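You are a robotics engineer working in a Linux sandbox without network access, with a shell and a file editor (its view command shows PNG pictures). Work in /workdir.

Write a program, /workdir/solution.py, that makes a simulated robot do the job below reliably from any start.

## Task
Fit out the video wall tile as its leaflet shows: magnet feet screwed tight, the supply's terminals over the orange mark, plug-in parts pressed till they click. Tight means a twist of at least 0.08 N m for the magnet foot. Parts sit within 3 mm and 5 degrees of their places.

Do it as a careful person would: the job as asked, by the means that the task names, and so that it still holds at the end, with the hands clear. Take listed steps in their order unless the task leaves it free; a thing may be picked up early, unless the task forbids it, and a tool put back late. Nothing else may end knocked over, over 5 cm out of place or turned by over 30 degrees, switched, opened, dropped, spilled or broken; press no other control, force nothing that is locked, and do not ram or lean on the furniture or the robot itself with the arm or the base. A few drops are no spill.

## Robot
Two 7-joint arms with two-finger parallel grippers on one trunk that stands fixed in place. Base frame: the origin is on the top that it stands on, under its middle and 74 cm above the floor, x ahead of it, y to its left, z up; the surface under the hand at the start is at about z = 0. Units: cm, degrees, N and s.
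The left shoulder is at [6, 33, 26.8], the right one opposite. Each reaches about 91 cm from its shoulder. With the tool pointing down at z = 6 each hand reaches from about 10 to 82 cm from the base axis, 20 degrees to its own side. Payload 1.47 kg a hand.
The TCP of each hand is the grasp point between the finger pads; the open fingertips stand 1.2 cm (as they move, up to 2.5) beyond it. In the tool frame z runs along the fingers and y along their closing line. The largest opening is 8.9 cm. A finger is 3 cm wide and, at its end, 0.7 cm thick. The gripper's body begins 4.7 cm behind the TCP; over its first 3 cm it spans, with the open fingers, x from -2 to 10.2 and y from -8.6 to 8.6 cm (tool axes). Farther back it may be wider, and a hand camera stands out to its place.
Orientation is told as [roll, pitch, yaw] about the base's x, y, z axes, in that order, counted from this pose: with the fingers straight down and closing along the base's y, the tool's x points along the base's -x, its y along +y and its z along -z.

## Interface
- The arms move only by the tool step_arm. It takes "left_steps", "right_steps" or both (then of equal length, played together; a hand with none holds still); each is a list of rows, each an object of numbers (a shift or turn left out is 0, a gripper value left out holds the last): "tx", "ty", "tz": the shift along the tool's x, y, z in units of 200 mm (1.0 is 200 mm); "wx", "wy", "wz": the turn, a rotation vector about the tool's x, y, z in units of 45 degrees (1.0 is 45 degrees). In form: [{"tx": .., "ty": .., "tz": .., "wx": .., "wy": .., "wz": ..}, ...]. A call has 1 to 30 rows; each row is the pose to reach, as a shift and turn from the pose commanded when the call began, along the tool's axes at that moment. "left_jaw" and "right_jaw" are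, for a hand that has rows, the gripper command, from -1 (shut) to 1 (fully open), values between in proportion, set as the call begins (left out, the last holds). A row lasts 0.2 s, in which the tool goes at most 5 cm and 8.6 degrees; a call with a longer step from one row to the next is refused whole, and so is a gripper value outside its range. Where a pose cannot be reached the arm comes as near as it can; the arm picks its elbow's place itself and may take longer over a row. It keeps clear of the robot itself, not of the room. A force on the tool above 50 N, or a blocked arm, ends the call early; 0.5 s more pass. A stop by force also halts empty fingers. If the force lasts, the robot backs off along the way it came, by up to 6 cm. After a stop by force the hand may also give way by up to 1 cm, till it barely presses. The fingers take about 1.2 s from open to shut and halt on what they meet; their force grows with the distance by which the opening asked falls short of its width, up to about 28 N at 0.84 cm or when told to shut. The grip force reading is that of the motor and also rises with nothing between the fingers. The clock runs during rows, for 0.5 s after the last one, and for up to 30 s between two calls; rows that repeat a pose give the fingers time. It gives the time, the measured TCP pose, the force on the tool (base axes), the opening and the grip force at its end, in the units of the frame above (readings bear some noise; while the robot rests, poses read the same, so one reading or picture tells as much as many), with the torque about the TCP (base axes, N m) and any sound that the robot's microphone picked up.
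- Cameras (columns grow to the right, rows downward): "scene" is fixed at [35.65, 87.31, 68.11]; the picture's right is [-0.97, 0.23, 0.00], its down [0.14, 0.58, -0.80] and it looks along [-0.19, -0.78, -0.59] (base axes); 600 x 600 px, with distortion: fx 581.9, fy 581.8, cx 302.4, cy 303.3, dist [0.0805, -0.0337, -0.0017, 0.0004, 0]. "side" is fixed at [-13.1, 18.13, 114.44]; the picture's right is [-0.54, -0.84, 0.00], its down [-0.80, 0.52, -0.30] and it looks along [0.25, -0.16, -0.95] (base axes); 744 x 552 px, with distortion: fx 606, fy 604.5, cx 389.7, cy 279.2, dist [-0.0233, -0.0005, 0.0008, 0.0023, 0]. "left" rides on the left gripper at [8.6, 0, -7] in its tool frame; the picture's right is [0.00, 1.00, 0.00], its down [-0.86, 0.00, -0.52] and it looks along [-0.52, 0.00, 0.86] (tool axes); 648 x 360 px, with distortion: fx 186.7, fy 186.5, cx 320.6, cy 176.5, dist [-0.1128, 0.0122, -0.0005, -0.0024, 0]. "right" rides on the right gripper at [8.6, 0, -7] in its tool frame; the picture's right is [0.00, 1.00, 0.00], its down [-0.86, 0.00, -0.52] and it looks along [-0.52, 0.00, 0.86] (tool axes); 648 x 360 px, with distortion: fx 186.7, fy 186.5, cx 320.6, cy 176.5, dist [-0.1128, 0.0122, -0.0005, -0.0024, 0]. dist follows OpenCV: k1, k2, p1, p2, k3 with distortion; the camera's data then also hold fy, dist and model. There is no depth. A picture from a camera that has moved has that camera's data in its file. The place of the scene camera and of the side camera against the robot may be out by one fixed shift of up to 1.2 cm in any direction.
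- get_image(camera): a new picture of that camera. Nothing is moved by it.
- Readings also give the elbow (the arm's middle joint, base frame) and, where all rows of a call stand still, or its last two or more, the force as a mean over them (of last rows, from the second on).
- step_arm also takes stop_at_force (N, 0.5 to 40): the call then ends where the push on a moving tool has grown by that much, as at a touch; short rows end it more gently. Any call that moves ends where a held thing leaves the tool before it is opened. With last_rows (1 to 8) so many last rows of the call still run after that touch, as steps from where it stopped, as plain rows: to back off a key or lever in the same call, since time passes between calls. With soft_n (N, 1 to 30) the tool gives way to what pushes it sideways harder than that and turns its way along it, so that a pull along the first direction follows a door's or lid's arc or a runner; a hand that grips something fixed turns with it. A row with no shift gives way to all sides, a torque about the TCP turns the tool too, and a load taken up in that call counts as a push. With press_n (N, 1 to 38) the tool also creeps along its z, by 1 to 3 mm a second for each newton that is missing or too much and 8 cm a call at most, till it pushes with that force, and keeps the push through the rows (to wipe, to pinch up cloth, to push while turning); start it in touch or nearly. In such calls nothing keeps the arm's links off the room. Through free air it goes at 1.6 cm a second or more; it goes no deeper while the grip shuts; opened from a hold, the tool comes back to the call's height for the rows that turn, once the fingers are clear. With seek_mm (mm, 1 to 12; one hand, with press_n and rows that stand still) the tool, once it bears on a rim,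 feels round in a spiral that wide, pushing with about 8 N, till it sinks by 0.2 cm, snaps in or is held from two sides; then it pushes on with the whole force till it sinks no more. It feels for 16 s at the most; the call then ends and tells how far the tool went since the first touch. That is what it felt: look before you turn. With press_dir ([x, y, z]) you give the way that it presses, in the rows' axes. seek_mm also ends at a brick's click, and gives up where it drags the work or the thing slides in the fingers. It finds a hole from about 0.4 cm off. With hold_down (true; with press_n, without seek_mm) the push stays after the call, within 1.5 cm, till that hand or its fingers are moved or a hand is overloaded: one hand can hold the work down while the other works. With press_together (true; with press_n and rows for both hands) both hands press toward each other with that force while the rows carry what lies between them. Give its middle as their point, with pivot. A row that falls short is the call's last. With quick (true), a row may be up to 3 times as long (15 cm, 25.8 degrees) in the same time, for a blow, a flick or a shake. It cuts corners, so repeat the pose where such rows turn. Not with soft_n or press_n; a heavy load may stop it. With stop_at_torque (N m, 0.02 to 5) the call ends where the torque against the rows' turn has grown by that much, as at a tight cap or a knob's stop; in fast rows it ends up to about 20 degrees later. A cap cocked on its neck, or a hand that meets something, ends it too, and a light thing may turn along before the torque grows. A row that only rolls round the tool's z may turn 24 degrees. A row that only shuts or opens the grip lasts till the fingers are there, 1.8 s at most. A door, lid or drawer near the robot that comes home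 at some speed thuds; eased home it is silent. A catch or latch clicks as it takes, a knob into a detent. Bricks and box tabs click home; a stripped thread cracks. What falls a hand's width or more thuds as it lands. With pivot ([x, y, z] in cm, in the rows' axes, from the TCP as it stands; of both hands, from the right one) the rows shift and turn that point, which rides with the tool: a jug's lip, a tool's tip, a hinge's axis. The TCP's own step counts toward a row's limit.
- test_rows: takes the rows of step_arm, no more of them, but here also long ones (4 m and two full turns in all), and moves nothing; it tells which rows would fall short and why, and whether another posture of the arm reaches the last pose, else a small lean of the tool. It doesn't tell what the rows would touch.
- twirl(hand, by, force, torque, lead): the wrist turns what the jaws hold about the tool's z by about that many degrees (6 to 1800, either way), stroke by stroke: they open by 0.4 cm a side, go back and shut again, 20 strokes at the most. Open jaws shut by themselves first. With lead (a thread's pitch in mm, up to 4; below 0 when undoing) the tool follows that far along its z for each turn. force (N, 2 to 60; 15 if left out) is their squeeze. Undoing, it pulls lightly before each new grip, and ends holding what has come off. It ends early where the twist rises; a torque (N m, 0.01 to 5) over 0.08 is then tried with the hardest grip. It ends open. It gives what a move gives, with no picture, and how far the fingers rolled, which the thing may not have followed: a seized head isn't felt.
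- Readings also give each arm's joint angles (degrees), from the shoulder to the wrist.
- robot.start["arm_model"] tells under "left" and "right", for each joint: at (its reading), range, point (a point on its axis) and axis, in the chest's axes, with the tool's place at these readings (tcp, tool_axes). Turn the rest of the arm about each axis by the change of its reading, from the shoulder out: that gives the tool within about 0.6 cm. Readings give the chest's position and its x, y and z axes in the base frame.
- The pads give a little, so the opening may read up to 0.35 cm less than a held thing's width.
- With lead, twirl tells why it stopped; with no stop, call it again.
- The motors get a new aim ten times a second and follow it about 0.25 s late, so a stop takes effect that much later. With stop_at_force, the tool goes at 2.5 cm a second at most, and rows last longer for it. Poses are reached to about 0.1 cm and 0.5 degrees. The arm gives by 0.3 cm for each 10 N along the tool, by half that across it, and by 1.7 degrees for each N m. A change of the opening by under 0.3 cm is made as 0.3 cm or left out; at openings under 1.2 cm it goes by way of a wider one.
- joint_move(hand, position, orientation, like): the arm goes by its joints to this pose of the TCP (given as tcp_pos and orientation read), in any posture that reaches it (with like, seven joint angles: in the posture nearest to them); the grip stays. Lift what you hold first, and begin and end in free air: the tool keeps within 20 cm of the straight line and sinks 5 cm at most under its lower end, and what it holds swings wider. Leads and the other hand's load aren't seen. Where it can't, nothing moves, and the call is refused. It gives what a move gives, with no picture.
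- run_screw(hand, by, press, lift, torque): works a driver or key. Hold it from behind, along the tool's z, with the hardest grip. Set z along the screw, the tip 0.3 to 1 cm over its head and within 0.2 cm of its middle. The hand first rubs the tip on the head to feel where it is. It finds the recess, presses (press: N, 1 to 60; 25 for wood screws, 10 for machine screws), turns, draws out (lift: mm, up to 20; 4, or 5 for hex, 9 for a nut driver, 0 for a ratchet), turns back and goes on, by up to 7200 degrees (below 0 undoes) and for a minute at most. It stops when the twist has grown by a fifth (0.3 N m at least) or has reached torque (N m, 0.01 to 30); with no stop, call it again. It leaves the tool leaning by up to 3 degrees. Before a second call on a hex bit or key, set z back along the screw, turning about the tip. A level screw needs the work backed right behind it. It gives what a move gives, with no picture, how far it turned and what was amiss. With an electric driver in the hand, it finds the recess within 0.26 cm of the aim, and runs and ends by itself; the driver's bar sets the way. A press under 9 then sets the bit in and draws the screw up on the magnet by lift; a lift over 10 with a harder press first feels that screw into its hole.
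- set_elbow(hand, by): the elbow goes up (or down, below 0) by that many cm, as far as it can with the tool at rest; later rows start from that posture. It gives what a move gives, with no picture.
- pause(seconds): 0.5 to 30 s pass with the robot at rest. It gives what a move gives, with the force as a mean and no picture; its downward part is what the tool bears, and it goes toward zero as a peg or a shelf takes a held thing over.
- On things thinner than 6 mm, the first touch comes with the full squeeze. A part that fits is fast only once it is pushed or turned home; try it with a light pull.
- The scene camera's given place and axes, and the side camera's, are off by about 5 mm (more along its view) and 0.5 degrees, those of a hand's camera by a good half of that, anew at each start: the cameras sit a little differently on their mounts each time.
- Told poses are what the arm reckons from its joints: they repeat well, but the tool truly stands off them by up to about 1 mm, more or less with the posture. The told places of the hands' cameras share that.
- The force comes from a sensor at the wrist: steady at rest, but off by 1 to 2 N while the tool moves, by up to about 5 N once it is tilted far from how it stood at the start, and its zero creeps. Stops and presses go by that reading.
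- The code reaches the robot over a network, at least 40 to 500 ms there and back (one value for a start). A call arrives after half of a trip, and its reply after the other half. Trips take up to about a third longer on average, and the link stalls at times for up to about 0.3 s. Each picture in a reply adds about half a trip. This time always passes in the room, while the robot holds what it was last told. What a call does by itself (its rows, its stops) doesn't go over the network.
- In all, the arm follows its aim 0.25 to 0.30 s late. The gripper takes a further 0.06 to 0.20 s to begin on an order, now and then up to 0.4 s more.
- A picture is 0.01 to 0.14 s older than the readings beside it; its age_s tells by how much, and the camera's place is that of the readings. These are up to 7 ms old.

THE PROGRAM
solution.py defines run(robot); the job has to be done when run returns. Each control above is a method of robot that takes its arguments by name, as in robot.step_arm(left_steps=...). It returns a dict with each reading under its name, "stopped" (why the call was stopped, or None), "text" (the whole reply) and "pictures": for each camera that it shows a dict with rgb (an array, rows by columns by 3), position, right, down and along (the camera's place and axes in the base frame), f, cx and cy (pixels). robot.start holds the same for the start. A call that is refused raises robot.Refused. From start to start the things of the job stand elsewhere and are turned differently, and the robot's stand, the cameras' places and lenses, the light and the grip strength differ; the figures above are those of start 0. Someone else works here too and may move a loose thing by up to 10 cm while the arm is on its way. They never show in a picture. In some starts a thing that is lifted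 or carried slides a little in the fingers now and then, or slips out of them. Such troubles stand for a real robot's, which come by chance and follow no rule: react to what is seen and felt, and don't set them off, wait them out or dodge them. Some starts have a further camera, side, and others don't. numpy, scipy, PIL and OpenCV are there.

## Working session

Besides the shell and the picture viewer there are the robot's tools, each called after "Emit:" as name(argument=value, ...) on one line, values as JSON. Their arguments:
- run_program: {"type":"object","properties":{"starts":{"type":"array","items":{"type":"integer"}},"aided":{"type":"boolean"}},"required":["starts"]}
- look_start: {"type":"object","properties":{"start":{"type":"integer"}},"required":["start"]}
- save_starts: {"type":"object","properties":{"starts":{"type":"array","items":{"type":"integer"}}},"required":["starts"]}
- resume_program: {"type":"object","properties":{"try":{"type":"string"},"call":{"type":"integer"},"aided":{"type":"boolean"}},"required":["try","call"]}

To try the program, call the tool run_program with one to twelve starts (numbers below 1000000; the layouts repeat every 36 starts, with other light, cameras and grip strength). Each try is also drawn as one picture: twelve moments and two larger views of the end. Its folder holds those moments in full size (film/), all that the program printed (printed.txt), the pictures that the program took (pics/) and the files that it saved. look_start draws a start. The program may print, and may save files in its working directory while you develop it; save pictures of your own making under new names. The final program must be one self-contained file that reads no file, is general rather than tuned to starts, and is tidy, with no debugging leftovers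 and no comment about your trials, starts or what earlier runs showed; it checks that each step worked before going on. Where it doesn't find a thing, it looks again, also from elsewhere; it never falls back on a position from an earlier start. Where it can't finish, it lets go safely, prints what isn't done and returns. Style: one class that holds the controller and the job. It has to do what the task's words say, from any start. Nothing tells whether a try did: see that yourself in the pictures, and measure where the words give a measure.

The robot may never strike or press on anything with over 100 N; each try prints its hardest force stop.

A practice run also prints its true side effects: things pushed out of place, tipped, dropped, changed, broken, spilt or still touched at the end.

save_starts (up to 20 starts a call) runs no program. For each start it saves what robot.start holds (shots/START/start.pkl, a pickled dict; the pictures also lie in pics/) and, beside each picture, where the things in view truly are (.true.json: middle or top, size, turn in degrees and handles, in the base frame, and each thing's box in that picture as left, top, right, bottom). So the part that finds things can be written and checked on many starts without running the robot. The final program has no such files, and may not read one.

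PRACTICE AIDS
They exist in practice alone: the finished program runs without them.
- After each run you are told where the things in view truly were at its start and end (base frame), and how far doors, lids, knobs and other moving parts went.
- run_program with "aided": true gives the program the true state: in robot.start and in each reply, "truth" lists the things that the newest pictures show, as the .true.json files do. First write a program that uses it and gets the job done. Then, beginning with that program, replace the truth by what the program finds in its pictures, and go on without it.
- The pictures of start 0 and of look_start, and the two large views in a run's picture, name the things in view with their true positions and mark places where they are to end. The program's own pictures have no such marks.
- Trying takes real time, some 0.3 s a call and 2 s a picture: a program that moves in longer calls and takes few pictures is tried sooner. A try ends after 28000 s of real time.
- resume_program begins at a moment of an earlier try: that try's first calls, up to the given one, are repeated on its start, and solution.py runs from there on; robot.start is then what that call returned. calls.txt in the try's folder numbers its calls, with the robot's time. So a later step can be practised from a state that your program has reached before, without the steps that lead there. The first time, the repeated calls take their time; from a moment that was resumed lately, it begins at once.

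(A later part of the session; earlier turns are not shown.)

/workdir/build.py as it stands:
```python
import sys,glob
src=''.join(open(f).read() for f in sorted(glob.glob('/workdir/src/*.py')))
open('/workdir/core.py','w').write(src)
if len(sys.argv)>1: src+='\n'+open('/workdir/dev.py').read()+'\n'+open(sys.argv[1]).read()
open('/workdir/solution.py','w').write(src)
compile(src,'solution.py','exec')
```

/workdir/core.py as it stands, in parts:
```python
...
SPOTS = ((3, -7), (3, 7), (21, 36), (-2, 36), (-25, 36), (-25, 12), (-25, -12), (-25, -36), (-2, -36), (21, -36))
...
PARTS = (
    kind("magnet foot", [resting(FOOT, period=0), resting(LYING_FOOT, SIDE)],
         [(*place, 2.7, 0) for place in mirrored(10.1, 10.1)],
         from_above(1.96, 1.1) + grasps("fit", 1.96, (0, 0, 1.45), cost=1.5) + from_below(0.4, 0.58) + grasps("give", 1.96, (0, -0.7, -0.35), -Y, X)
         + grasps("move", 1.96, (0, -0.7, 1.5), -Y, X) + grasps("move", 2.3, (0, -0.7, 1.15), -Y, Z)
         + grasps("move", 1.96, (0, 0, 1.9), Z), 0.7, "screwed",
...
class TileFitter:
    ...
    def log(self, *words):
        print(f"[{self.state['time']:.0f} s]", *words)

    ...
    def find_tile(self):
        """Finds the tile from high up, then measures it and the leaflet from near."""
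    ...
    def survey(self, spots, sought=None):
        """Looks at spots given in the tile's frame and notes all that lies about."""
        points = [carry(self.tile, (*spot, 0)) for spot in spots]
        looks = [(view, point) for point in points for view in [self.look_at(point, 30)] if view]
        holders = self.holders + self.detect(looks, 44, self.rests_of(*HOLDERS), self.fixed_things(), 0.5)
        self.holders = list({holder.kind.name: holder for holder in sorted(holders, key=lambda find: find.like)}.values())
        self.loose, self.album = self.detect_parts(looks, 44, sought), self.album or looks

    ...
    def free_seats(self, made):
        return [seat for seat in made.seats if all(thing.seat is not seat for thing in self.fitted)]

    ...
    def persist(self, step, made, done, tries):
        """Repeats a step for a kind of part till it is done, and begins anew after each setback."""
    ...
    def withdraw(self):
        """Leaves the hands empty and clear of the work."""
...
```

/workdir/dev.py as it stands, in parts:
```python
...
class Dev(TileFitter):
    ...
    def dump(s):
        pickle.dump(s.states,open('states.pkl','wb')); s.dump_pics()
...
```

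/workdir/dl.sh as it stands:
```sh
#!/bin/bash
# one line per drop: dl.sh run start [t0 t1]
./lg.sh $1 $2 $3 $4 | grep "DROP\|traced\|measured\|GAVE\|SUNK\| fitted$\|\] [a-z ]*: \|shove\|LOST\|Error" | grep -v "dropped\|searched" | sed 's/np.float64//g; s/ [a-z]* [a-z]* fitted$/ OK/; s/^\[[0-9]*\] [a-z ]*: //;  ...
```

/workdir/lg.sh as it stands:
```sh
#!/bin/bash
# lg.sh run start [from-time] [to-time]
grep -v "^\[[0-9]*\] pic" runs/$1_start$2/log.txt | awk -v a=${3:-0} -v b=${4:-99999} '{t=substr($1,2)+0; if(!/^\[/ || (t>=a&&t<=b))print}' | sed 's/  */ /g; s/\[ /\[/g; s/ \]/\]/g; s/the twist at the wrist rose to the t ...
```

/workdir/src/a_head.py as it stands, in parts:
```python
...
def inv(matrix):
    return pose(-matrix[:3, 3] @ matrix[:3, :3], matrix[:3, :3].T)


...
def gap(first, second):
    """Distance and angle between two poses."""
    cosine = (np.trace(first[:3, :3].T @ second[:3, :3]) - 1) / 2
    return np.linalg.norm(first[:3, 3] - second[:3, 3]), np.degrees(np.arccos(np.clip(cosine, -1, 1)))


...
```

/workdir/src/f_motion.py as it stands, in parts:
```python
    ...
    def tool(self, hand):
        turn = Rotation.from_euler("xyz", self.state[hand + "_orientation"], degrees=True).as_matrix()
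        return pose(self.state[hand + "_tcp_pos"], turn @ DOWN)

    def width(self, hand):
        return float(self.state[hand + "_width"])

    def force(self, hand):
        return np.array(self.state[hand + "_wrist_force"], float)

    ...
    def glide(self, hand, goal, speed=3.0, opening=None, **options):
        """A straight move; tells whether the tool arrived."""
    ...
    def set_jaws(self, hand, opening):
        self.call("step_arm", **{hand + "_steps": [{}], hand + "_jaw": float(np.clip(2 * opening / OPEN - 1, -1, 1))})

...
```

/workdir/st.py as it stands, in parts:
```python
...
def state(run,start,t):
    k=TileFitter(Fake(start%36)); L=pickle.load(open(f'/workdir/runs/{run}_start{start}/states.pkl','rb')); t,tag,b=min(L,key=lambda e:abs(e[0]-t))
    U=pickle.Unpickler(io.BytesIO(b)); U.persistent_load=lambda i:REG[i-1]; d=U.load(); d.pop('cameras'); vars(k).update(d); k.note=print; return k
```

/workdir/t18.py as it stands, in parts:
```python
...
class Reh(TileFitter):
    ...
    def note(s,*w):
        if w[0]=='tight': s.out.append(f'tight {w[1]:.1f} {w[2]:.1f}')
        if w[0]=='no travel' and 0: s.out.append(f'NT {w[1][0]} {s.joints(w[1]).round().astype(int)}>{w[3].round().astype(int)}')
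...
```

```bash
cd /workdir && for s in 51 63; do echo "== $s"; CAP=520 MIN=9 ./dl.sh 043 $s; done
```

```text
== 51
[732] DROP [37.3 11.5 5.6] tilt 0 -> ([43.1, 10.8, 2.3], 90) |traced [51.4 17.3 1. 0.7] [40.8 -22.3 6.1 0.7]|[842]m0[10.6 2.5 1.1]1.77|[973] foot fitted|[988]m1[50.9 17.0 0.9]0.66|NT|[1006]m1[41. -23.4 4.3]0.4 T100.64|NT|[1029]m1[43.2 7.0 0.9]0.93|[1039]m1[43.9 7.0 0.9]0.79|NT|[1057]m3[35.8 9.4 0.9]0.79|[1066]m3[35.9 9.7 0.9]0.84|NT|[1079]m1[48.9 -33.1 0.9]1.2 T80.22|[1079]m1[48.9 -33.1 0.9]1.2 T80.22|NOPUSH|traced [22.8 -6.2 5.8 0.6] [41.7 10.2 1. 0.6]|noview|[1237]m0[21.1 -5.3 1.9]0.4 T20.67|NT|[1258]m1[42.2 8.8 
[2364] DROP cover [36.2 -15.1 9.8] tilt 23 -> ([38.7, -16.1, 6.3], 77) TILE|traced [40.1 -15.6 5.3 1.9]|[2392]m2[39.1 -16.6 6.4]1.4 T88.48|[2404]m2[39.1 -16.5 6.4]1.33|[2534]m0[8.1 -11.9 1.5]1.58|OK|[2652]m0[57.2 -42.4 1.4]1.57|nohold|[2698]m0[57.2 -42.4 1.4]1.58|nohold|[2744]m0[57.2 -42.4 1.4]1.61|nohold|[2789]m0[57.2 -42.4 1.4]1.64|nohold|[2836]m0[57.2 -42.4 1.4]1.6|[2836] shove right [1. 1.7 0.] -5.85|noroom|traced [50.9 1.6 1.6 1.5] [40.6 7.2 2.7 1.1]|noview|noview|[2910]m1[41.2 6.8 1.6]0.39|NT|noview|[2938]m0[
[3688] DROP outlet [33.5 -47.2 4.1] tilt 0 -> ([33.6, -47.2, 1.4], 0) |traced [28. -19.4 6.1 1.6] [66. -33.4 1.5 1.3]|[3732]m1[27.3 -19.7 6.7]0.92|[3741]m1[27.5 -19.0 1.6]0.1 T102.67|NT|[3760]m2[66.7 -32.3 1.7]0.8 T157.84|[3760]m2[66.7 -32.3 1.7]0.8 T157.84|NOPUSH|[3769]m1[66.8 -32.8 1.6]0.9 80.42|[3769]m1[66.8 -32.8 1.6]0.9 80.42|NOPUSH|[3860]m0[33.5 -47.2 1.4]1.91|OK|[3954]m1[12.1 19.6 0.8]1.45
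[4338] DROP lock [38.6 27.7 3.8] tilt 90 -> ([38.3, 27.8, 0.8], 90) |traced [48.3 15.7 1. 1.5] [48.3 10.8 1. 1.2]|[4369]m0[48.7 15.4 1.0]0.68|NT|[4384]m1[38.2 27.7 0.8]1.72|OK|[4571]m1[33.1 1.0 0.6]1.73|nohold|[4616]m1[33.1 1.2 0.6]1.77|nohold|[4652]m1[44.2 3.5 0.6]1.82
[4680] DROP pin [44.4 3.5 4.4] tilt 90 -> ([44.4, 3.0, 0.7], 90) |traced [33.2 0.8 0.6 1.9] [34. -11.9 6. 1.1]|[4713]m1[33.2 1.0 0.6]1.94|nohold|[4829]m1[44.3 2.9 0.6]1.83|nohold|[4859]m1[33.1 0.9 0.6]1.88|nohold|[4901]m1[44.5 2.9 0.6]1.77|nohold|[4933]m1[33.2 0.9 0.6]1.88|[4999]m1[12.0 7.9 0.6]1.77|OK|[5138]m1[44.5 2.9 0.6]1.85|nohold|[5179]m1[44.3 2.9 0.6]1.74|nohold|[5212]m1[44.3 2.9 0.6]1.85|nohold|[5256]m1[44.5 3. 0.6]1.79|nohold|[5300]m1[44.3 2.9 0.6]1.86|nohold|traced [65.9 7.9 0.6 1.3] [44.1 3.1 1.4 1.2]|[5

== 63
[571] DROP [46.5 11.3 7.3] tilt 0 -> ([46.6, 11.1, 4.3], 0) TILE|traced [46.8 11.3 4.5 1.5] [28.2 -6.9 5.9 0.6]|[593]m0[46.5 11.1 4.2]1.36|[658] foot fitted|[670]m1[28.8 -5.7 1.7] T123.91|NT|[687]m1[23.8 13.7 0.7]0.57|NT|[699]m1[31.6 -18.9 1.5]0.89|[707]m1[31.7 -18.4 1.7]0.86|NT|[727]m0[16.5 -5.4 1.1]1.26|[734]m0[16.5 -5.4 1.4]1.16
[766] DROP [26.4 11.2 7.3] tilt 0 -> ([26.4, 11.1, 4.3], 0) TILE|traced [26.5 11.3 4.6 1.3] [8.3 24.4 1.2 0.6]|[961]m3[34.2 27.1 0.9]0.74|[969]m3[34.0 27.2 0.7]0.57|NT|[987]m1[29. -11.8 3.7]0.78|[998]m1[29.5 -11.5 1.4]0.6 T81.19|NT|[1016]m1[30.8 -12.2 2.4]0.54|NT|[1029]m0[23.7 -11.8 1.3]0.58|NT|[1042]m1[40.8 -11.6 2.6]0.6 T78.66|NT|traced [26.3 11.3 4.5 1.4] [8.3 24.2 1.2 0.7]|[1155]m0[26.3 11.0 4.2]1.35|[1205] foot fitted|[1216]m0[34.9 -22.2 0.8]1.47
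[1534] DROP cover [42.6 -28.5 5.8] tilt 0 -> ([42.6, -28.7, 1.5], 0) |traced [43. -28.3 1.5 1.9]|[1550]m1[42.4 -28.5 1.6]1.78|[1630]m1[35.9 -26. 1.8]1.46|[1702]m1[35.9 -25.9 1.5]1.71|[1787]m0[35.8 -25.9 1.5]1.62|it does not meet its socket|[1848]m0[35.9 -25.9 1.8]1.49|it does not meet its socket|[1907]m1[36.0 -25.9 1.8]1.45|[1977]m0[35.9 -25.9 1.5]1.73|OK|[2061]m0[11.2 -17.2 1.7]1.33|[2068]m0[11.2 -17.3 1.6]1.25
[2102] DROP supply [31.3 1.2 8.1] tilt 0 -> ([31.3, 1.3, 4.4], 4) TILE|traced [30.2 1.1 3.9 1.5] [32.7 -11.3 2.2 0.8]|[2130]m0[30.5 1.2 6.4]0.42|NT|[2150]m0[32.3 -10.7 3.0]0.2 T14.28|NT|[2168]m2[35.4 14.3 5.4]0.61|NT|[2253]m1[-1.3 -3.5 1.4]0.39|NT|[2298]m0[36.6 28.0 4.9]0.3 T32.85|NT|[2314]m1[1.5 5.6 1.4]0.39|NT|[2331]m3[5.7 0.8 2.2]0.4|NT|[2346]m3[23.1 15.4 4.3]0.4 T70.7|NT|traced [24.3 -1.7 5.6 1.3] [30.2 1.1 3.8 1.2]|[2450]m1[25.0 -1.5 5.4]0.6 T121.15|NT|[2469]m0[31.2 1.3 4.4]1.6 T4.44|[2483]m0[31.2 1.3 4.4]1.5 
[2722] DROP outlet [21.4 -23.4 4.2] tilt 0 -> ([21.4, -23.4, 1.4], 0) |traced [31.6 -3.8 6.1 1.8] [27.4 -2.1 6.1 1.1]|[2768]m1[32.0 -3. 5.8]0.7 T83.53|[2775]m1[31.2 -4.0 1.3]0.16|NT|[2787]m1[27.6 -2.6 5.7]0.3 T129.27|NT|[2798]m1[22.9 0.3 1.9]0.51|NT|[2869]m0[21.3 -23.4 1.4]1.79|OK|[2943]m1[16.8 13.8 0.8]1.52
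[2988] DROP lock [29.6 19.8 6.4] tilt 71 -> ([35.0, 16.4, 0.8], 90) |traced [35. 16.4 0.8 1.9] [38.6 3.7 6.2 0.4]|[3010]m1[35.0 16.3 0.8]1.5 T89.34|[3015]m1[34.9 16.3 0.6]1.47|OK|[3136]m1[17.0 34.6 0.8]1.47|nodown|[3176]m1[16.8 34.7 0.8]1.62|nohold|[3215]m1[16.8 34.7 0.8]1.63
[3486] DROP pin [23. -3.9 8.] tilt 85 -> ([21.7, -4.2, 0.7], 90) |traced [21.5 -4.5 0.6 1.7] [28.6 -5.5 5.4 1.2]|[3518]m1[21.6 -4.2 0.6]1.7|nohold|[3568]m1[25.5 36.7 0.6]1.62|[3662]m1[44.0 -19.9 0.6]1.54|nohold|[3688]m1[21.6 -4.1 0.6]1.29|[3694]m1[21.5 -4.2 0.6]1.39|nohold|[3800]m1[43.7 -19.9 0.6]1.83|OK|[3904]m1[21.6 -4.2 0.6]1.71|nohold|[3933]m1[21.7 -4.0 0.6]1.04|[3939]m1[21.7 -4.0 0.6]1.16|nohold|[3975]m1[21.6 -4.2 0.6]1.65|nohold|[4002]m1[21.8 -4.2 0.6]1.65
[4069] DROP pin [47.1 -3.9 9.] tilt 0 -> ([45.2, -6.1, 3.1], 90) TILE|traced [45.3 -6.1 3. 1.7] [38.8 -0.8 6. 0.9]|[4150]m1[45.2 -6.3 2.8]1.67|NOPUSH|[4160]m1[45.2 -6.1 3.1]1.74|nohold|[4218]m1[45.2 -6.0 3.3]1.81|nohold|[4279]m1[45.7 -5.7 3.1]1.66|nohold|[4330]m1[45.8 -5.6 3.0]1.73|NOPUSH|traced [45.7 -5.6 3. 1.8] [38.8 -1. 6. 0.9]|[4345]m1[45.7 -5.6 3.1]1.61|[4419]m1[44. -20.0 0.6]1.68|nohold|[4447]m1[38.7 -1.0 6.4]0.61|NT|[4457]m1[35.2 -3.9 5.9]0.7 T91.72|[4463]m1[35.2 -4.0 5.9]0.77|NT|GAVEUP locating pin|[4474]m
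```

```bash
cd /workdir && for s in 81 99; do echo "== $s"; CAP=520 MIN=9 ./dl.sh 043 $s; done
```

```text
== 81
[174] DROP [21.4 -23.9 7.3] tilt 0 -> ([21.4, -23.9, 4.3], 0) TILE|traced [45.1 -7.7 1. 1.3] [44.7 -10.3 2.3 1.3]|[281]m1[45.0 -7.5 2.0]0.6 T76.92|NT|[299]m0[12.0 -23.5 1.1]1.57|it does not meet its socket|it does not meet its socket|it does not meet its socket|it does not meet its socket|[510]m3[3.0 13.2 0.9]1.58|[613] foot fitted|[632]m1[42.0 -44.1 2.9]0.83|[641]m1[41.6 -43.7 3.4]0.7 T119.09|NT|[660]m1[25.9 2.1 0.9]1.65
[1194] LOST in step_arm [array([39.67, -56.03, 6.4]), array([23.03, 62.47, 38.7])] stopped in row 5 (right han|SLIP|traced [26.9 -50.1 0.8 1.4]|[1231]m0[27.0 -49.9 1.0]1.0 T8.59|[1241]m0[27.0 -49.9 1.2]1.03|[1241] shove right [-2. 0. 0.] -0.28|noroom|[1276]m0[25.6 -49.8 1.]1.2 T7.25|[1286]m0[25.6 -49.8 0.9]1.2 T4.88|[1286] shove right [-2. 0. 0.] 1.32|noroom|[1394]m0[23.7 -49.9 1.2]1.2 T9.61|[1404]m0[23.7 -50.0 0.9]1.22|[1481]m0[52.0 4.0 0.8]1.35|OK|[1545]m0[23.2 -83.9 0.8]1.43
[1687] DROP cover [45.8 -27.9 12.7] tilt 172 -> ([46.0, -28.7, 3.4], 34) |traced [46.3 -28.7 1.5 1.9]|[1711]m0[45.9 -28.6 3.3]1.6 T33.29|[1723]m2[45.6 -30.0 4.9]0.9 T130.87|NOPUSH|[1741]m2[45.7 -29.1 3.4]1.0 T147.45|[1751]m2[45.6 -28.6 5.0]1.2 130.87|[1751] shove right [0. 8. 0.] 17.72|noroom|[1799]m0[45.6 -21.0 3.3]1.7 T38.12|[1806]m2[45.6 -21.0 3.2]1.7 T37.85|[1821]m1[49.5 -9.3 0.9]1.09|[1827]m1[49.5 -9.3 0.9]1.02|nohold|[1919]m1[45.7 -21.0 3.2]1.7 T142.03|[1928]m2[45.7 -21.0 3.2]1.6 T37.89|NOPUSH|[1945]m2[45.7 -
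[2253] DROP inlet [39.8 -71.4 4.1] tilt 0 -> ([39.8, -71.4, 1.4], 0) |traced [33.6 -1.2 2.7 1.3] [33.9 -11.3 2.6 1.3]|[2343]m0[34.0 -1.0 1.4]0.54|NT|[2355]m1[36.6 -13.0 2.2]0.5 T102.76|NT|[2366]m0[43.2 -12.1 2.1]0.4 T46.88|NT|[2448]m0[39.8 -71.4 1.4]1.74|OK|[2508]m0[57.1 -64.3 1.4]1.89
[2576] LOST in joint_move [array([36.79, -64.57, 14.9]), array([23.02, 62.39, 38.7])] stopped (right hand): th|SLIP|traced [39.3 -70.4 1.3 1.7]|[2592]m1[39.2 -70.2 1.3]1.91|[2645]m2[14.1 2.0 1.4]1.34|[2650]m1[14.3 2.1 1.2]1.4 T93.16|[2690]m1[14.1 2.2 1.1]1.4 T94.52|[2694]m1[14.1 2.2 1.2]1.4 T93.59|[2745]m1[14.5 1.9 1.3]1.87|OK|[2839]m1[22.2 6.3 0.8]1.77
[2862] DROP lock [22.3 6.5 3.7] tilt 90 -> ([22.3, 6.3, 0.8], 90) |traced [46.3 -24.6 1. 1.4] [44.9 -15. 1. 1.3]|[2918]m1[46.7 -23.6 1.1]0.3 T70.92|NT|[2929]m0[44.7 -15.3 2.2]0.6 T36.34|NT|[2941]m1[5.7 -16.2 0.8]1.58|OK|[3051]m1[48.5 -9.5 0.8]1.2|[3056]m1[47.8 -9.9 0.8]1.14
[3082] DROP lock [48.1 -8.6 6.9] tilt 89 -> None |traced [47.2 -3.7 0.8 1.4] [50.7 -12.5 1.2 1.2]|[3109]m1[46.6 -4.5 3.5]0.6 T92.59|NT|[3120]m0[40.4 -16.6 1.2]0.4 T30.85|NT|[3132]m0[41.5 -14.5 2.4]0.92|[3139]m0[41.4 -14.5 2.3]0.8 T9.52|NT|[3220]m1[22.2 6.3 0.8]1.77|OK|[3318]m1[11.5 -5.2 0.6]1.91
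[3339] DROP pin [12.2 -6.4 4.4] tilt 90 -> ([12.2, -6.4, 0.7], 90) |traced [12.3 -6.3 0.6 1.8]|[3355]m1[12.1 -6.4 0.6]1.86|[3394]m1[12.0 -8.1 0.6]1.84|OK|[3509]m1[27.3 -19.1 0.6]1.8|nohold|[3543]m1[27.4 -19.1 0.6]1.76|nohold|[3572]m1[27.4 -19.1 0.6]1.82
[3592] DROP pin [27.6 -20.6 7.4] tilt 90 -> ([22.7, -17.6, 0.7], 90) |traced [22.8 -17.8 0.6 1.7] [49. -7.5 0.6 1.4]|[3608]m1[22.7 -17.4 0.6]1.81|[3608] shove left [-8. 0. 0.] -9.95|noroom|[3707]m1[17.7 -15.8 0.5]1.94|[3760]m1[12.0 -8.1 0.6]1.84|OK|[3855]m1[49.7 -8.3 1.5]1.5 T92.27|[3862]m1[49.7 -8.3 1.4]1.4 T93.1

== 99
[761] DROP board [37.4 -10.7 5.7] tilt 0 -> ([37.7, -12.6, 2.8], 28) |traced [37.9 -12.1 0.8 1.4]|[785]m0[37.7 -12.5 2.6]1.4 T27.49|[796]m0[36.9 -12.7 0.7]0.48|NT|[880]m0[3.4 -1.2 0.8]0.63|NT|traced [37.9 -12.1 0.8 1.1] [40.3 -6.2 3.2 0.6]|[982]m0[37.6 -12.5 2.7]1.4 T27.64|[992]m0[39.0 -12.7 2.4]0.44|NT|[1010]m1[39.0 -7.3 4.3]0.25|NT|[1029]m0[3.3 2.7 0.8]0.44|NT|[1044]m1[43.4 -36.9 0.8]0.41|NT|[1058]m0[43.6 14.3 2.9]0.2 T29.43|NT|[1130]m0[22.5 -6.3 3.1]0.44|NT|[1144]m0[26.3 9.4 2.5]0.29|NT|[1160]m0[36.8 13.5 3.2]0.
[1600] LOST in step_arm [array([22.98, -62.46, 38.7]), array([38.67, 1.2 , 8.6])] None None|SLIP|traced|[1779]m1[18.8 39.2 2.5]1.5 T173.18|[1786]m0[18.7 39.3 2.3]1.5 T5.64|[1850]m0[36.0 -26.0 1.5]1.62|it is not in its seat|[1986]m0[37.5 1.3 5.2]1.4 T15.71|[1996]m0[37.7 1.4 5.0]1.2 T51.49|nohold|[2041]m1[40.7 1.0 5.3]1.78|[2133]m1[36.0 -26.2 1.5]1.76|[2200]m0[36.0 -26.0 1.7]1.56|it is not in its seat|[2297]m0[37.9 0.4 5.6]1.4 T28.88|[2306]m0[37.9 0.5 5.8]1.3 T4.4|[2354]m0[36.0 -25.8 1.5]1.67|it does not meet its soc
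[2651] DROP supply [11.1 -17.3 8.3] tilt 0 -> ([11.1, -17.4, 1.5], 0) |traced [27.7 -24.4 2.2 2.2] [31.8 -33.8 2.2 2.2]|[2690]m3[27.9 -23.4 2.1]0.17|NT|[2706]m2[31.9 -32.8 2.2]0.16|NT|[2722]m1[38.0 -23.4 1.4]0.6|NT|[2827]m0[11.1 -17.4 1.4]1.64|OK|[2901]m0[46.5 -24.8 1.4]1.74
[3044] DROP outlet [26.4 -3.6 7.5] tilt 0 -> ([17.1, 1.1, 1.3], 90) |traced [33.1 -4. 6.1 1.6] [39. -3.6 4.3 1.1]|[3066]m1[32.6 -4.0 1.3]0.24|NT|[3078]m2[39.0 -3.8 3.9]0.8 T136.65|[3085]m1[38.6 -3.6 4.4]0.8 T123.93|[3137]m1[15.6 -7.8 1.3]0.0 90.2|NT|[3149]m1[18.2 1.0 1.3]1.04|[3154]m1[18.2 1.0 1.3]0.72|NT|[3226]m1[20.7 1.4 1.3]1.78|nohold|[3251]m1[20.7 1.4 1.2]1.82|nohold|[3285]m1[20.6 1.5 1.3]1.65|nohold|[3312]m1[20.7 1.4 1.3]1.79|OK|[3413]m1[16.7 13.9 0.8]1.63
[3442] DROP lock [25.5 18. 6.9] tilt 76 -> ([25.0, 18.0, 0.8], 90) |traced [25.1 18.1 0.8 1.8] [10.1 3.2 0.8 0.9]|[3456]m1[24.9 18.0 0.8]1.62|OK|[3551]m0[10.2 2.9 1.0]0.33|NT|[3565]m1[16.9 34.5 0.8]1.57|nodown|[3606]m1[16.8 34.6 0.8]1.63|nohold|[3645]m1[16.8 34.6 0.8]1.6
[4402] DROP handle [41.6 9.8 8.4] tilt 0 -> None |traced [40.3 10.6 4.5 1.8] [41.7 10.4 3.1 1.8]|[4413]m0[41.2 10.4 3.2]1.4 T41.47|[4421]m0[41.1 10.4 3.3]1.4 T42.31|NOPUSH|[4439]m0[41.1 10.4 3.4]1.5 42.31|NOPUSH|[4448]m0[41.2 10.4 3.3]1.5 42.31|NOPUSH|[4522]m1[41.2 10.3 3.4]1.5 T43.06|[4532]m0[41.2 10.3 3.4]1.4 T42.42|NOPUSH|[4554]m0[41.2 10.3 3.4]1.4 42.42|NOPUSH|[4567]m0[41.2 10.3 3.4]1.4 42.42|NOPUSH|[4582]m0[41.2 10.3 3.4]1.4 42.42|NOPUSH|[4599]m1[31. 49.1 0.7]1.02|[4607]m1[31.2 49.1 0.6]1.01|NOPUSH|traced [40.
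```

```bash
cd /workdir && ./lg.sh 043 51 4560 4660 | head -30; echo; ./lg.sh 043 51 2645 2700 | head; echo; ./lg.sh 043 63 3130 3260 | head -20; echo; ./lg.sh 043 81 3500 3600 | head -20; echo; ./lg.sh 043 99 3220 3330 | head -20
```

```text
[4560] side lock fitted
[4560] -- locating pin
[4571] measured 1 [33.16 1.03 0.66] [1.73 1.73 1.61] 90.0
[4590] take right give 0.54 0.9 [0.13 0.16] 0.9 2.1
[4599] locating pin: the fingers did not get hold of it
[4602] -- locating pin
[4616] measured 1 [33.12 1.2 0.62] [1.77 1.59 1.51] 90.0
[4628] take right give 0.54 1.44 [0.09 0.81] 0.95 1.6
[4635] locating pin: the fingers did not get hold of it
[4638] -- locating pin
[4652] measured 1 [44.26 3.5 0.62] [1.82 1.67 1.55] 90.0

[2652] measured 0 [57.2 -42.46 1.45] [1.57 1.41 1.27] 0.0
[2676] take right move 4.4 5.9 [0.02 0.01] 0.85 6.0
[2682] power supply: the fingers did not get hold of it
[2685] -- power supply
[2698] measured 0 [57.21 -42.45 1.45] [1.58 1.42 1.3] 0.0

[3136] measured 1 [17.01 34.66 0.8] [1.47 1.34 1.23] 90.0
[3163] side lock: the arm cannot come down there
[3163] -- side lock
[3176] measured 1 [16.86 34.74 0.8] [1.62 1.43 1.31] 90.0
[3198] take right move 2.08 3.58 [0.13 0.2] 0.85 5.57
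[3201] > step_arm r stop_at_force=5 tcp [18.01 33.74 4.71] F [-0.7 0.4 0.9] mean None M [-0.12 -0.1 0.02] w 3.65 | {'right hand out of reach, approached as far as the arm
[3202] side lock: the fingers did not get hold of it
[3202] -- side lock
[3215] measured 1 [16.87 34.73 0.8] [1.63 1.43 1.31] 90.0
[3233] take right move 2.08 3.58 [0.03 0.03] 0.87 5.48
[3248] DROP side lock [20.6 28.4 4.4] tilt 103 -> ([21.0, 28.2, 0.8], 90) 
[3248] side lock: dropped
[3251] -- side lock
[3255] traced [21.2 28.7 1. 1.9]
[3255] side lock: it had to be searched for
[3255] -- side lock

[3509] measured 1 [27.37 -19.19 0.62] [1.8 1.57 1.52] 90.0
[3524] take left move 2.9 4.4 [0.04 0.14] 0.84 0.7
[3530] locating pin: the fingers did not get hold of it
[3533] -- locating pin
[3543] measured 1 [27.4 -19.12 0.62] [1.76 1.52 1.51] 90.0
[3554] take left move 2.9 4.4 [0.04 0.1] 0.93 1.03
[3559] locating pin: the fingers did not get hold of it
[3562] -- locating pin
[3572] measured 1 [27.41 -19.13 0.62] [1.82 1.79 1.56] 90.0
[3578] take left move 2.9 4.4 [0.03 1.28] 0.76 1.5
[3592] DROP locating pin [27.6 -20.6 7.4] tilt 90 -> ([22.7, -17.6, 0.7], 90) 
[3592] locating pin: dropped
[3595] -- locating pin
[3599] traced [22.8 -17.8 0.6 1.77] [49. -7.5 0.6 1.47]
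[3599] locating pin: it had to be searched for
[3599] -- locating pin

[3226] measured 1 [20.7 1.46 1.31] [1.78 1.74 1.12] 90.0
[3232] take left give 1.7 2.6 [0.06 0.] 0.81 1.56
[3237] power outlet: the fingers did not get hold of it
[3240] -- power outlet
[3251] measured 1 [20.73 1.45 1.29] [1.82 1.81 1.17] 90.0
[3266] take right give 1.7 2.6 [0.08 0.31] 0.8 1.52
[3272] power outlet: the fingers did not get hold of it
[3274] -- power outlet
[3285] measured 1 [20.66 1.54 1.31] [1.65 1.63 1.07] 90.0
[3294] take right give 1.7 2.6 [0.13 0.38] 0.82 2.17
[3299] power outlet: the fingers did not get hold of it
[3302] -- power outlet
[3312] measured 1 [20.74 1.44 1.31] [1.79 1.79 1.44] 90.0
[3327] take left give 1.7 2.6 [0.05 0.17] 0.78 2.43
```

```bash
cd /workdir && ls runs/043_start51 | head; awk '{print}' runs/043_start51/calls.txt | awk '$0 ~ /45[89][0-9]\./' | cut -c1-260 | head -14; grep -c "did not get hold" runs/0{31,32,33,34,35}_*/log.txt runs/04*/log.txt | awk -F: '{split($1,a,"_"); s[a[1]]+=$2; n[a[1]]++} END{for(k in s)print k,s[k],n[k]}' | sort
```

```text
calls.txt
film
film.png
log.txt
pics
pics.pkl
printed.txt
solution.py
states.pkl
2041 4581.6 s joint_move
2042 4584.8 s joint_move
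2043 4588.1 s joint_move
2044 4588.7 s test_rows
2045 4590.4 s pause
2046 4590.9 s get_image
2047 4593.4 s step_arm
2048 4597.1 s step_arm
2049 4598.7 s step_arm
runs/035 6 12
runs/040 0 1
runs/041 5 8
runs/042 8 4
runs/043 46 6grep: runs/031_*/log.txt: No such file or directory
grep: runs/032_*/log.txt: No such file or directory
grep: runs/033_*/log.txt: No such file or directory
grep: runs/034_*/log.txt: No such file or directory
```

```bash
cd /workdir && d=$(ls -d runs/035_* | head -1); sed -n '/def grasp(self/,/def let_go/p' $d/solution.py; sed -n '/def take(self/,/def ways_down/p' $d/solution.py; for r in 041 042 043; do grep -B3 "did not get hold" runs/${r}_*/log.txt | grep "take " | cut -c1-100 | awk '{print $1,$3,$4,$5,$6}' | sed 's/runs.//; s/.log.txt-\[[0-9]*\]//' | sort | uniq -c; done
```

```text
    def grasp(self, hand, part, grasp, in_hand):
        """Closes in on a part, stopping at a touch, and shuts the fingers on it."""
        start, goal, opening = self.tool(hand), part.place @ inv(in_hand), self.width(hand)
        self.failed[hand].append(self.joints(hand))
        self.glide(hand, goal @ pose((0, 0, max((inv(goal) @ start)[2, 3], -4.5))))
        if self.glide(hand, goal, 0.35, stop_at_force=5):
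            self.set_jaws(hand, 0)
            if abs(self.width(hand) - grasp.width + 0.05) < min(0.3, 0.5 * grasp.width):
                self.loose = [thing for thing in self.loose if thing is not part]
                short = (inv(self.tool(hand)) @ goal)[:3, 3] * (1, 0, 1)
                self.held[hand], part.in_hand, part.width = part, pose(short) @ in_hand, self.width(hand)
                self.failed[hand].pop()
                return
            self.note("width", self.width(hand))
            self.set_jaws(hand, opening)
        self.glide(hand, start)
        raise Setback("the fingers did not get hold of it")

    def let_go(self, hand, place, opening):
    def take(self, part, way):
        """Makes sure from right above that a part is still there, and lifts it."""
        hand = way.hand
        self.set_jaws(hand, way.opening)
        self.reach(way, part.place)
        view = self.see(hand)
        place = align(part.body, part.place, [view], (0.3, 0.3, 0, 0, 0, 4 if part.rest.period else 0))[0]
        like = likeness(view, part.body, place, self.ground_things())
        self.note("take", hand, way.grasp.use, way.grasp.width, way.opening, gap(place, part.place), like, way.cost)
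        if like < 0.45 - 0.04 * self.setbacks:
            raise Setback("it is no longer where it was")
        part.place = place
        self.grasp(hand, part, way.grasp, inv(way.pose))
        self.lift(hand)

    def ways_down(self, hand, place):
      1 041_start63 17 take r 
      1 041_start63 23 take l 
      1 041_start63 left give 1.96 3.46
      1 041_start63 right give 1.96 3.46
      1 041_start80 22 take r 
      1 041_start80 25 take l 
      1 041_start80 28 take r 
      1 041_start80 left move 1.96 3.46
      2 041_start80 right fit 1.96 3.46
      1 042_start40 136 take l 
      1 042_start40 145 take l 
      1 042_start40 98 take l 
      3 042_start40 left give 1.96 3.46
      1 042_start48 57 take l 
      1 042_start48 left give 1.96 3.46
      1 042_start51 117 take r 
      1 042_start51 right move 2.3 3.8
      1 042_start80 112 take l 
      1 042_start80 128 take l 
      1 042_start80 152 take l 
      2 042_start80 left move 2.3 2.66
      1 042_start80 left move 2.3 3.2
      1 043_start38 191 take l 
      1 043_start38 301 take r 
      1 043_start38 304 take r 
      1 043_start38 307 take l 
      1 043_start38 left give 0.54 0.9
      1 043_start38 left give 1.7 3.2
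      2 043_start38 right give 0.54 0.9
      1 043_start45 201 take l 
      1 043_start45 205 take r 
      1 043_start45 300 take l 
      1 043_start45 left give 0.54 2.04
      1 043_start45 left give 3.0 4.5
      1 043_start45 right give 3.0 4.5
      1 043_start51 183 take r 
      1 043_start51 186 take r 
      1 043_start51 189 take r 
      1 043_start51 192 take r 
      1 043_start51 295 take r 
      1 043_start51 298 take r 
      1 043_start51 306 take l 
      1 043_start51 318 take r 
      1 043_start51 321 take l 
      1 043_start51 324 take l 
      1 043_start51 336 take r 
      1 043_start51 339 take r 
      1 043_start51 342 take l 
      1 043_start51 345 take r 
      1 043_start51 348 take r 
      1 043_start51 362 take l 
      1 043_start51 368 take r 
      1 043_start51 97 take r 
      1 043_start51 left give 0.54 0.9
      1 043_start51 left give 0.54 1.44
      3 043_start51 left move 2.9 3.8
      1 043_start51 right give 0.54 0.9
      1 043_start51 right give 0.54 1.44
      6 043_start51 right move 2.9 3.8
      5 043_start51 right move 4.4 5.9
      1 043_start63 14 take l 
      1 043_start63 265 take r 
      1 043_start63 288 take l 
      1 043_start63 294 take l 
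      1 043_start63 298 take r 
      1 043_start63 317 take l 
      1 043_start63 321 take r 
      1 043_start63 324 take r 
      1 043_start63 346 take l 
      1 043_start63 352 take r 
      1 043_start63 361 take l 
      1 043_start63 left fit 1.96 3.46
      4 043_start63 left give 0.54 2.04
      1 043_start63 left move 1.24 1.6
      3 043_start63 right give 0.54 2.04
      1 043_start63 right move 1.24 1.6
      1 043_start63 right move 1.24 2.14
      1 043_start63 right move 2.08 3.58
      1 043_start81 150 take r 
      1 043_start81 321 take l 
      1 043_start81 324 take l 
      1 043_start81 94 take r 
      2 043_start81 left move 2.9 4.4
      1 043_start81 right give 1.24 2.74
      1 043_start81 right move 3.48 3.84
      1 043_start99 163 take l 
      1 043_start99 265 take l 
      1 043_start99 268 take r 
      1 043_start99 271 take r 
      1 043_start99 295 take r 
      1 043_start99 left give 1.7 2.6
      1 043_start99 left give 3.0 3.9
      2 043_start99 right give 1.7 2.6
      1 043_start99 right move 2.08 3.58
```

```bash
cd /workdir && python3 - <<'E'
import re
s=open('src/j_hand.py').read()
s=s.replace("""            self.set_jaws(hand, opening)
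        self.glide(hand, start)
""","""            self.set_jaws(hand, opening)
        self.note("stuck", (inv(goal) @ self.tool(hand))[:3, 3], gap(goal, self.tool(hand))[1], self.force(hand), self.width(hand), self.state["stopped"])
        self.glide(hand, start)
""")
open('src/j_hand.py','w').write(s)
E
cat > job4.py <<'E'
class T(Dev):
    def run(s):
        s.find_tile(); s.survey(SPOTS)
        made=PARTS[8]
        s.persist(s.advance,made,lambda _:not s.free_seats(made),6)
        s.withdraw()
def run(robot):
    s=T(robot)
    try: s.run()
    except Exception:
        import traceback; s.log(traceback.format_exc()); print('EXC')
    finally:
        s.dump()
E
python3 build.py job4.py
```

```text
(no output)
```

Emit:
run_program(starts=[51,63], aided=true)

```text
start 51: the program ran to its end; ended at 539 s after 266 calls; force stops 0; side effects: none; picture: runs/044_start51/film.png
truly, at the start (base frame, cm): power supply middle [57.3, -42.5, 1.5], turned -10.0 degrees; hub cover middle [11.0, -49.2, 1.5], turned -33.0 degrees; magnet foot middle [10.7, 2.7, 1.2], turned -38.0 degrees; magnet foot middle [32.5, 26.7, 1.2], turned -129.0 degrees; magnet foot middle [8.9, 10.7, 1.2], turned -163.0 degrees; magnet foot middle [22.0, 28.7, 1.2], turned 176.0 degrees; locating pin middle [33.4, 2.9, 0.7], turned -180.0 degrees; locating pin middle [44.3, 3.6, 0.7], turned 95.0 degrees; side lock middle [12.2, 19.8, 0.8], turned 71.0 degrees; side lock middle [38.7, 27.6, 0.8], turned -9.0 degrees; power inlet middle [13.5, -22.7, 1.4], turned -80.0 degrees; power outlet middle [33.5, -47.2, 1.4], turned 137.0 degrees; carrying handle middle [42.1, 13.0, 2.6], turned -90.0 degrees; hub board middle [32.4, -33.6, 0.9], turned -39.0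 degrees; receiving card middle [45.3, -57.8, 0.8], turned 29.0 degrees; tile leaflet middle [57.4, -14.0, 13.3], turned -90.0 degrees
truly, at the end (base frame, cm): power supply middle [57.3, -42.5, 1.5], turned -10.0 degrees; hub cover middle [11.0, -49.2, 1.5], turned -33.0 degrees; magnet foot middle [10.7, 2.7, 1.2], turned -38.0 degrees; magnet foot middle [32.5, 26.7, 1.2], turned -129.0 degrees; magnet foot middle [8.9, 10.7, 1.2], turned -163.0 degrees; magnet foot middle [22.0, 28.7, 1.2], turned 176.0 degrees; locating pin middle [42.1, -19.2, 4.1], turned -172.0 degrees; locating pin middle [44.3, 3.6, 0.7], turned 95.0 degrees; side lock middle [12.2, 19.8, 0.8], turned 71.0 degrees; side lock middle [38.7, 27.6, 0.8], turned -9.0 degrees; power inlet middle [13.5, -22.7, 1.4], turned -80.0 degrees; power outlet middle [33.5, -47.2, 1.4], turned 137.0 degrees; carrying handle middle [42.1, 12.9, 2.6], turned -90.0 degrees; hub board middle [32.4, -33.6, 0.9], turned -39.0 degrees; receiving card middle [45.3, -57.8, 0.8], turned 29.0 degrees; narrow led module middle [23.9, 50.0, 6.4], turned -90.0 degrees

start 63: the program ran to its end; ended at 469 s after 324 calls; force stops 0; side effects: none; picture: runs/044_start63/film.png
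truly, at the start (base frame, cm): power supply middle [11.2, -17.3, 1.5], turned -103.0 degrees; hub cover middle [38.4, -38.3, 1.5], turned 93.0 degrees; magnet foot middle [16.4, -5.5, 1.2], turned 20.0 degrees; magnet foot middle [23.1, 18.6, 1.2], turned 104.0 degrees; magnet foot middle [46.8, 17.4, 1.2], turned 169.0 degrees; magnet foot middle [6.7, 23.0, 1.2], turned 113.0 degrees; locating pin middle [25.6, 36.7, 0.6], turned 92.0 degrees; locating pin middle [16.4, 0.6, 0.7], turned 153.0 degrees; side lock middle [16.8, 13.9, 0.8], turned -79.0 degrees; side lock middle [16.9, 34.7, 0.8], turned -131.0 degrees; power inlet middle [46.5, -24.9, 1.4], turned 136.0 degrees; power outlet middle [21.4, -23.4, 1.4], turned -65.0 degrees; carrying handle middle [35.7, 23.9, 2.1], turned -89.0 degrees; hub board middle [34.9, -22.2, 0.9], turned -59.0 degrees; receiving card middle [54.8, -38.9, 0.8], turned 154.0 degrees; pillar cap middle [31.0, 52.0, 1.3], turned -86.0 degrees
truly, at the end (base frame, cm): power supply middle [11.2, -17.3, 1.5], turned -103.0 degrees; hub cover middle [38.4, -38.3, 1.5], turned 93.0 degrees; magnet foot middle [16.4, -5.5, 1.2], turned 20.0 degrees; magnet foot middle [23.1, 18.6, 1.2], turned 104.0 degrees; magnet foot middle [46.8, 17.4, 1.2], turned 169.0 degrees; magnet foot middle [6.7, 23.0, 1.2], turned 113.0 degrees; locating pin middle [47.0, -4.3, 4.1], turned -130.0 degrees; locating pin middle [47.0, 6.1, 4.1], turned 6.0 degrees; side lock middle [16.8, 13.9, 0.8], turned -79.0 degrees; side lock middle [16.9, 34.7, 0.8], turned -131.0 degrees; power inlet middle [46.5, -24.9, 1.4], turned 136.0 degrees; power outlet middle [21.4, -23.4, 1.4], turned -65.0 degrees; carrying handle middle [35.7, 23.9, 2.1], turned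 -89.0 degrees; hub board middle [34.9, -22.2, 0.9], turned -59.0 degrees; receiving card middle [54.8, -38.9, 0.8], turned 154.0 degrees; narrow led module middle [28.9, 65.0, 6.4], turned -90.0 degrees
```

```bash
cd /workdir && ./lg.sh 044 51 | grep "take\|stuck\|measured\|>" | head -30;  ./lg.sh 044 63 | grep "take\|stuck\|measured\|>" | head
```

```text
[116] measured 1 [33.36 2.86 0.66] [1.87 1.86 1.62] 90.0
[126] take right give 0.54 2.04 [0.09 0.46] 0.92 0.0
[242] measured 1 [44.47 3.56 0.62] [1.77 1.68 1.52] 90.0
[253] take left move 2.9 4.4 [0.09 0.31] 0.95 1.51
[258] stuck [-0.01 -0.09 -0.99] 0.29 [0.3 0. 0.2] 4.39 stopped in row 13 (left hand): the force on the tool changed by as much as was asked; the commanded pose now lies o
[274] measured 1 [44.47 3.54 0.62] [1.83 1.65 1.57] 90.0
[286] take left move 2.9 4.4 [0.08 0.15] 0.95 3.58
[292] stuck [0.01 -0.11 -0.8] 0.36 [0.4 -0.5 0.9] 4.39 stopped in row 13 (left hand): the force on the tool changed by as much as was asked; the commanded pose now lies o
[308] measured 1 [44.47 3.57 0.66] [1.83 1.82 1.63] 90.0
[333] take right move 2.9 4.4 [0.16 0.18] 0.95 2.73
[340] stuck [-0.06 -0.02 -0.43] 0.32 [1.1 -0.8 1.9] 4.37 stopped in row 13 (right hand): the force on the tool changed by as much as was asked; the commanded pose now lie
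[355] measured 1 [44.28 3.49 0.62] [1.83 1.63 1.54] 90.0
[377] take left move 2.9 3.26 [0.23 2.] 0.95 3.42
[383] stuck [-0.04 -0.01 -0.27] 0.22 [-0.2 0.4 0.6] 3.24 stopped in row 13 (left hand): the force on the tool changed by as much as was asked; the commanded pose now lies
[398] measured 1 [44.47 3.52 0.62] [1.8 1.66 1.51] 90.0
[408] take left move 2.9 3.26 [0.04 0.58] 0.93 4.78
[415] stuck [-0.01 -0.02 -0.25] 0.29 [-0.2 0.4 0.3] 3.19 stopped in row 13 (left hand): the force on the tool changed by as much as was asked; the commanded pose now lies
[81] measured 1 [25.58 36.66 0.62] [1.59 1.58 1.48] 90.0
[116] take left move 2.9 4.4 [0.3 0.52] 0.87 8.65
[162] measured 1 [42.21 -18.15 0.62] [1.67 1.52 1.41] 90.0
[170] take left give 0.54 2.04 [0.44 0.66] 0.92 0.0
[177] stuck [-0.03 0.15 -0.08] 0.36 [1.4 -1.6 2.1] 2.05 None
[192] measured 1 [16.55 0.66 0.62] [1.58 1.52 1.33] 90.0
[197] take left give 0.54 2.04 [0.25 0.02] 0.91 0.42
[318] measured 1 [42.14 -18.31 0.62] [1.72 1.72 1.54] 90.0
[331] take left give 0.54 2.04 [0.34 1.4] 0.92 0.0
[338] stuck [-0.01 0.04 -0.1] 0.39 [-0.2 0. 3.1] 1.92 None
```

```bash
cd /workdir && d=$(ls -d runs/035_* | head -1); diff <(sed -n '1,/^class Dev/p' $d/solution.py | sed -n '/^def finger_spheres/q;p'; sed -n '/^def resting/,/^class TileFitter/p' $d/solution.py) <(sed -n '/^def finger_spheres/q;p' solution.py; sed -n '/^def resting/,/^class TileFitter/p' solution.py) | cut -c1-170 | head -60; ./lg.sh 044 63 | grep "width"; grep -h -A1 "take .* \(0.54\|2.9\) " runs/035_*/log.txt | grep -c take;  ls runs | grep 035 | tr '\n' ' '
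```

```text
29a30,31
> # The robot itself keeps this far from the arms' feet and shoulders.
> BERTH = 1.4
89a92,99
> def orientation(tool):
>     """Roll, pitch and yaw of a tool pose as the robot counts them."""
>     turn = tool[:3, :3] @ DOWN
>     yaw = heading(turn[:, 0])
>     rest = rot("z", -yaw) @ turn
>     return [float(angle) for angle in (heading(rest[1, 1:] * (1, -1)), heading(rest[::2, 0] * (1, -1)), yaw)]
> 
> 
99,100c109
<     bulk = turn @ np.mean(max(body.boxes, key=lambda box: np.prod(box[1] - box[0])), axis=0)
<     place = pose((*-bulk[:2], -low[2]), turn)
---
>     place = pose((*-(turn @ body.core.mean(0))[:2], -low[2]), turn)
107c116
< def grasps(use, width, tips, along=(0, 0, -1), closing=(0, 1, 0)):
---
> def grasps(use, width, tips, along=(0, 0, -1), closing=(0, 1, 0), cost=0.0):
114c123
<     return [Record(use=use, width=width, cost=0.5 * ((rank + 1) // 2) ** 2,
---
>     return [Record(use=use, width=width, cost=cost + 0.5 * ((rank + 1) // 2) ** 2,
149,150c158,159
< # Where a hand waits before it closes in on a part: on the table, and in the other hand.
< HOVER = pose((0, 0, -6))
---
> # Where a hand waits before it comes down, empty and with a part, and before it closes in on a part in the other hand.
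> HOVER, LOW_HOVER = pose((0, 0, -6)), pose((0, 0, -3.5))
153c162
< SPOTS = ((-25, -36), (-2, -36), (21, -36), (-25, -12), (-25, 12), (-25, 36), (-2, 36), (21, 36))
---
> SPOTS = ((3, -7), (3, 7), (21, 36), (-2, 36), (-25, 36), (-25, 12), (-25, -12), (-25, -36), (-2, -36), (21, -36))
190,192c199,202
< FOOT = shape(drum("dark", 0.2, 0, 0.7), drum("steel", 0.98, 0.7, 2.28), drum("silver", 0.98, 2.28, 2.29),
<              drum("dark", 0.68, 2.29, 2.3))
< LYING_FOOT = shape(drum("dark", 0.2, 0, 0.7), drum("silver", 0.98, 0.7, 2.29), drum("black", 0.68, 2.29, 2.3))
---
> FOOT = shape(drum("grey", 0.2, 0, 0.7), drum("silver", 0.98, 0.7, 0.71), drum("steel", 0.98, 0.71, 2.28),
>              drum("silver", 0.98, 2.28, 2.29), drum("dark", 0.68, 2.29, 2.3))
> LYING_FOOT = shape(drum("dark", 0.2, 0, 0.7), drum("dark", 0.98, 0.7, 0.71), drum("silver", 0.98, 0.71, 2.29),
>                    drum("black", 0.68, 2.29, 2.3))
233c243
<          from_above(1.96, 1.1) + from_below(0.4, 0.58) + grasps("give", 1.96, (0, -0.7, -0.35), -Y, X)
---
>          from_above(1.96, 1.1) + grasps("fit", 1.96, (0, 0, 1.45), cost=1.5) + from_below(0.4, 0.58) + grasps("give", 1.96, (0, -0.7, -0.35), -Y, X)
235c245,246
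<          + grasps("move", 1.96, (0, 0, 1.9), Z), 0.7, "screwed", [resting(LYING_FOOT, OVER, 0)]),
---
>          + grasps("move", 1.96, (0, 0, 1.9), Z), 0.7, "screwed",
>          [resting(FOOT, OVER, 0), resting(FOOT, rot("x", 42))]),
[176] width 1.27
[337] width 1.27
26
035_start38 035_start40 035_start42 035_start43 035_start46 035_start51 035_start73 035_start80 035_start81 035_start84 035_start93 035_start99 
```

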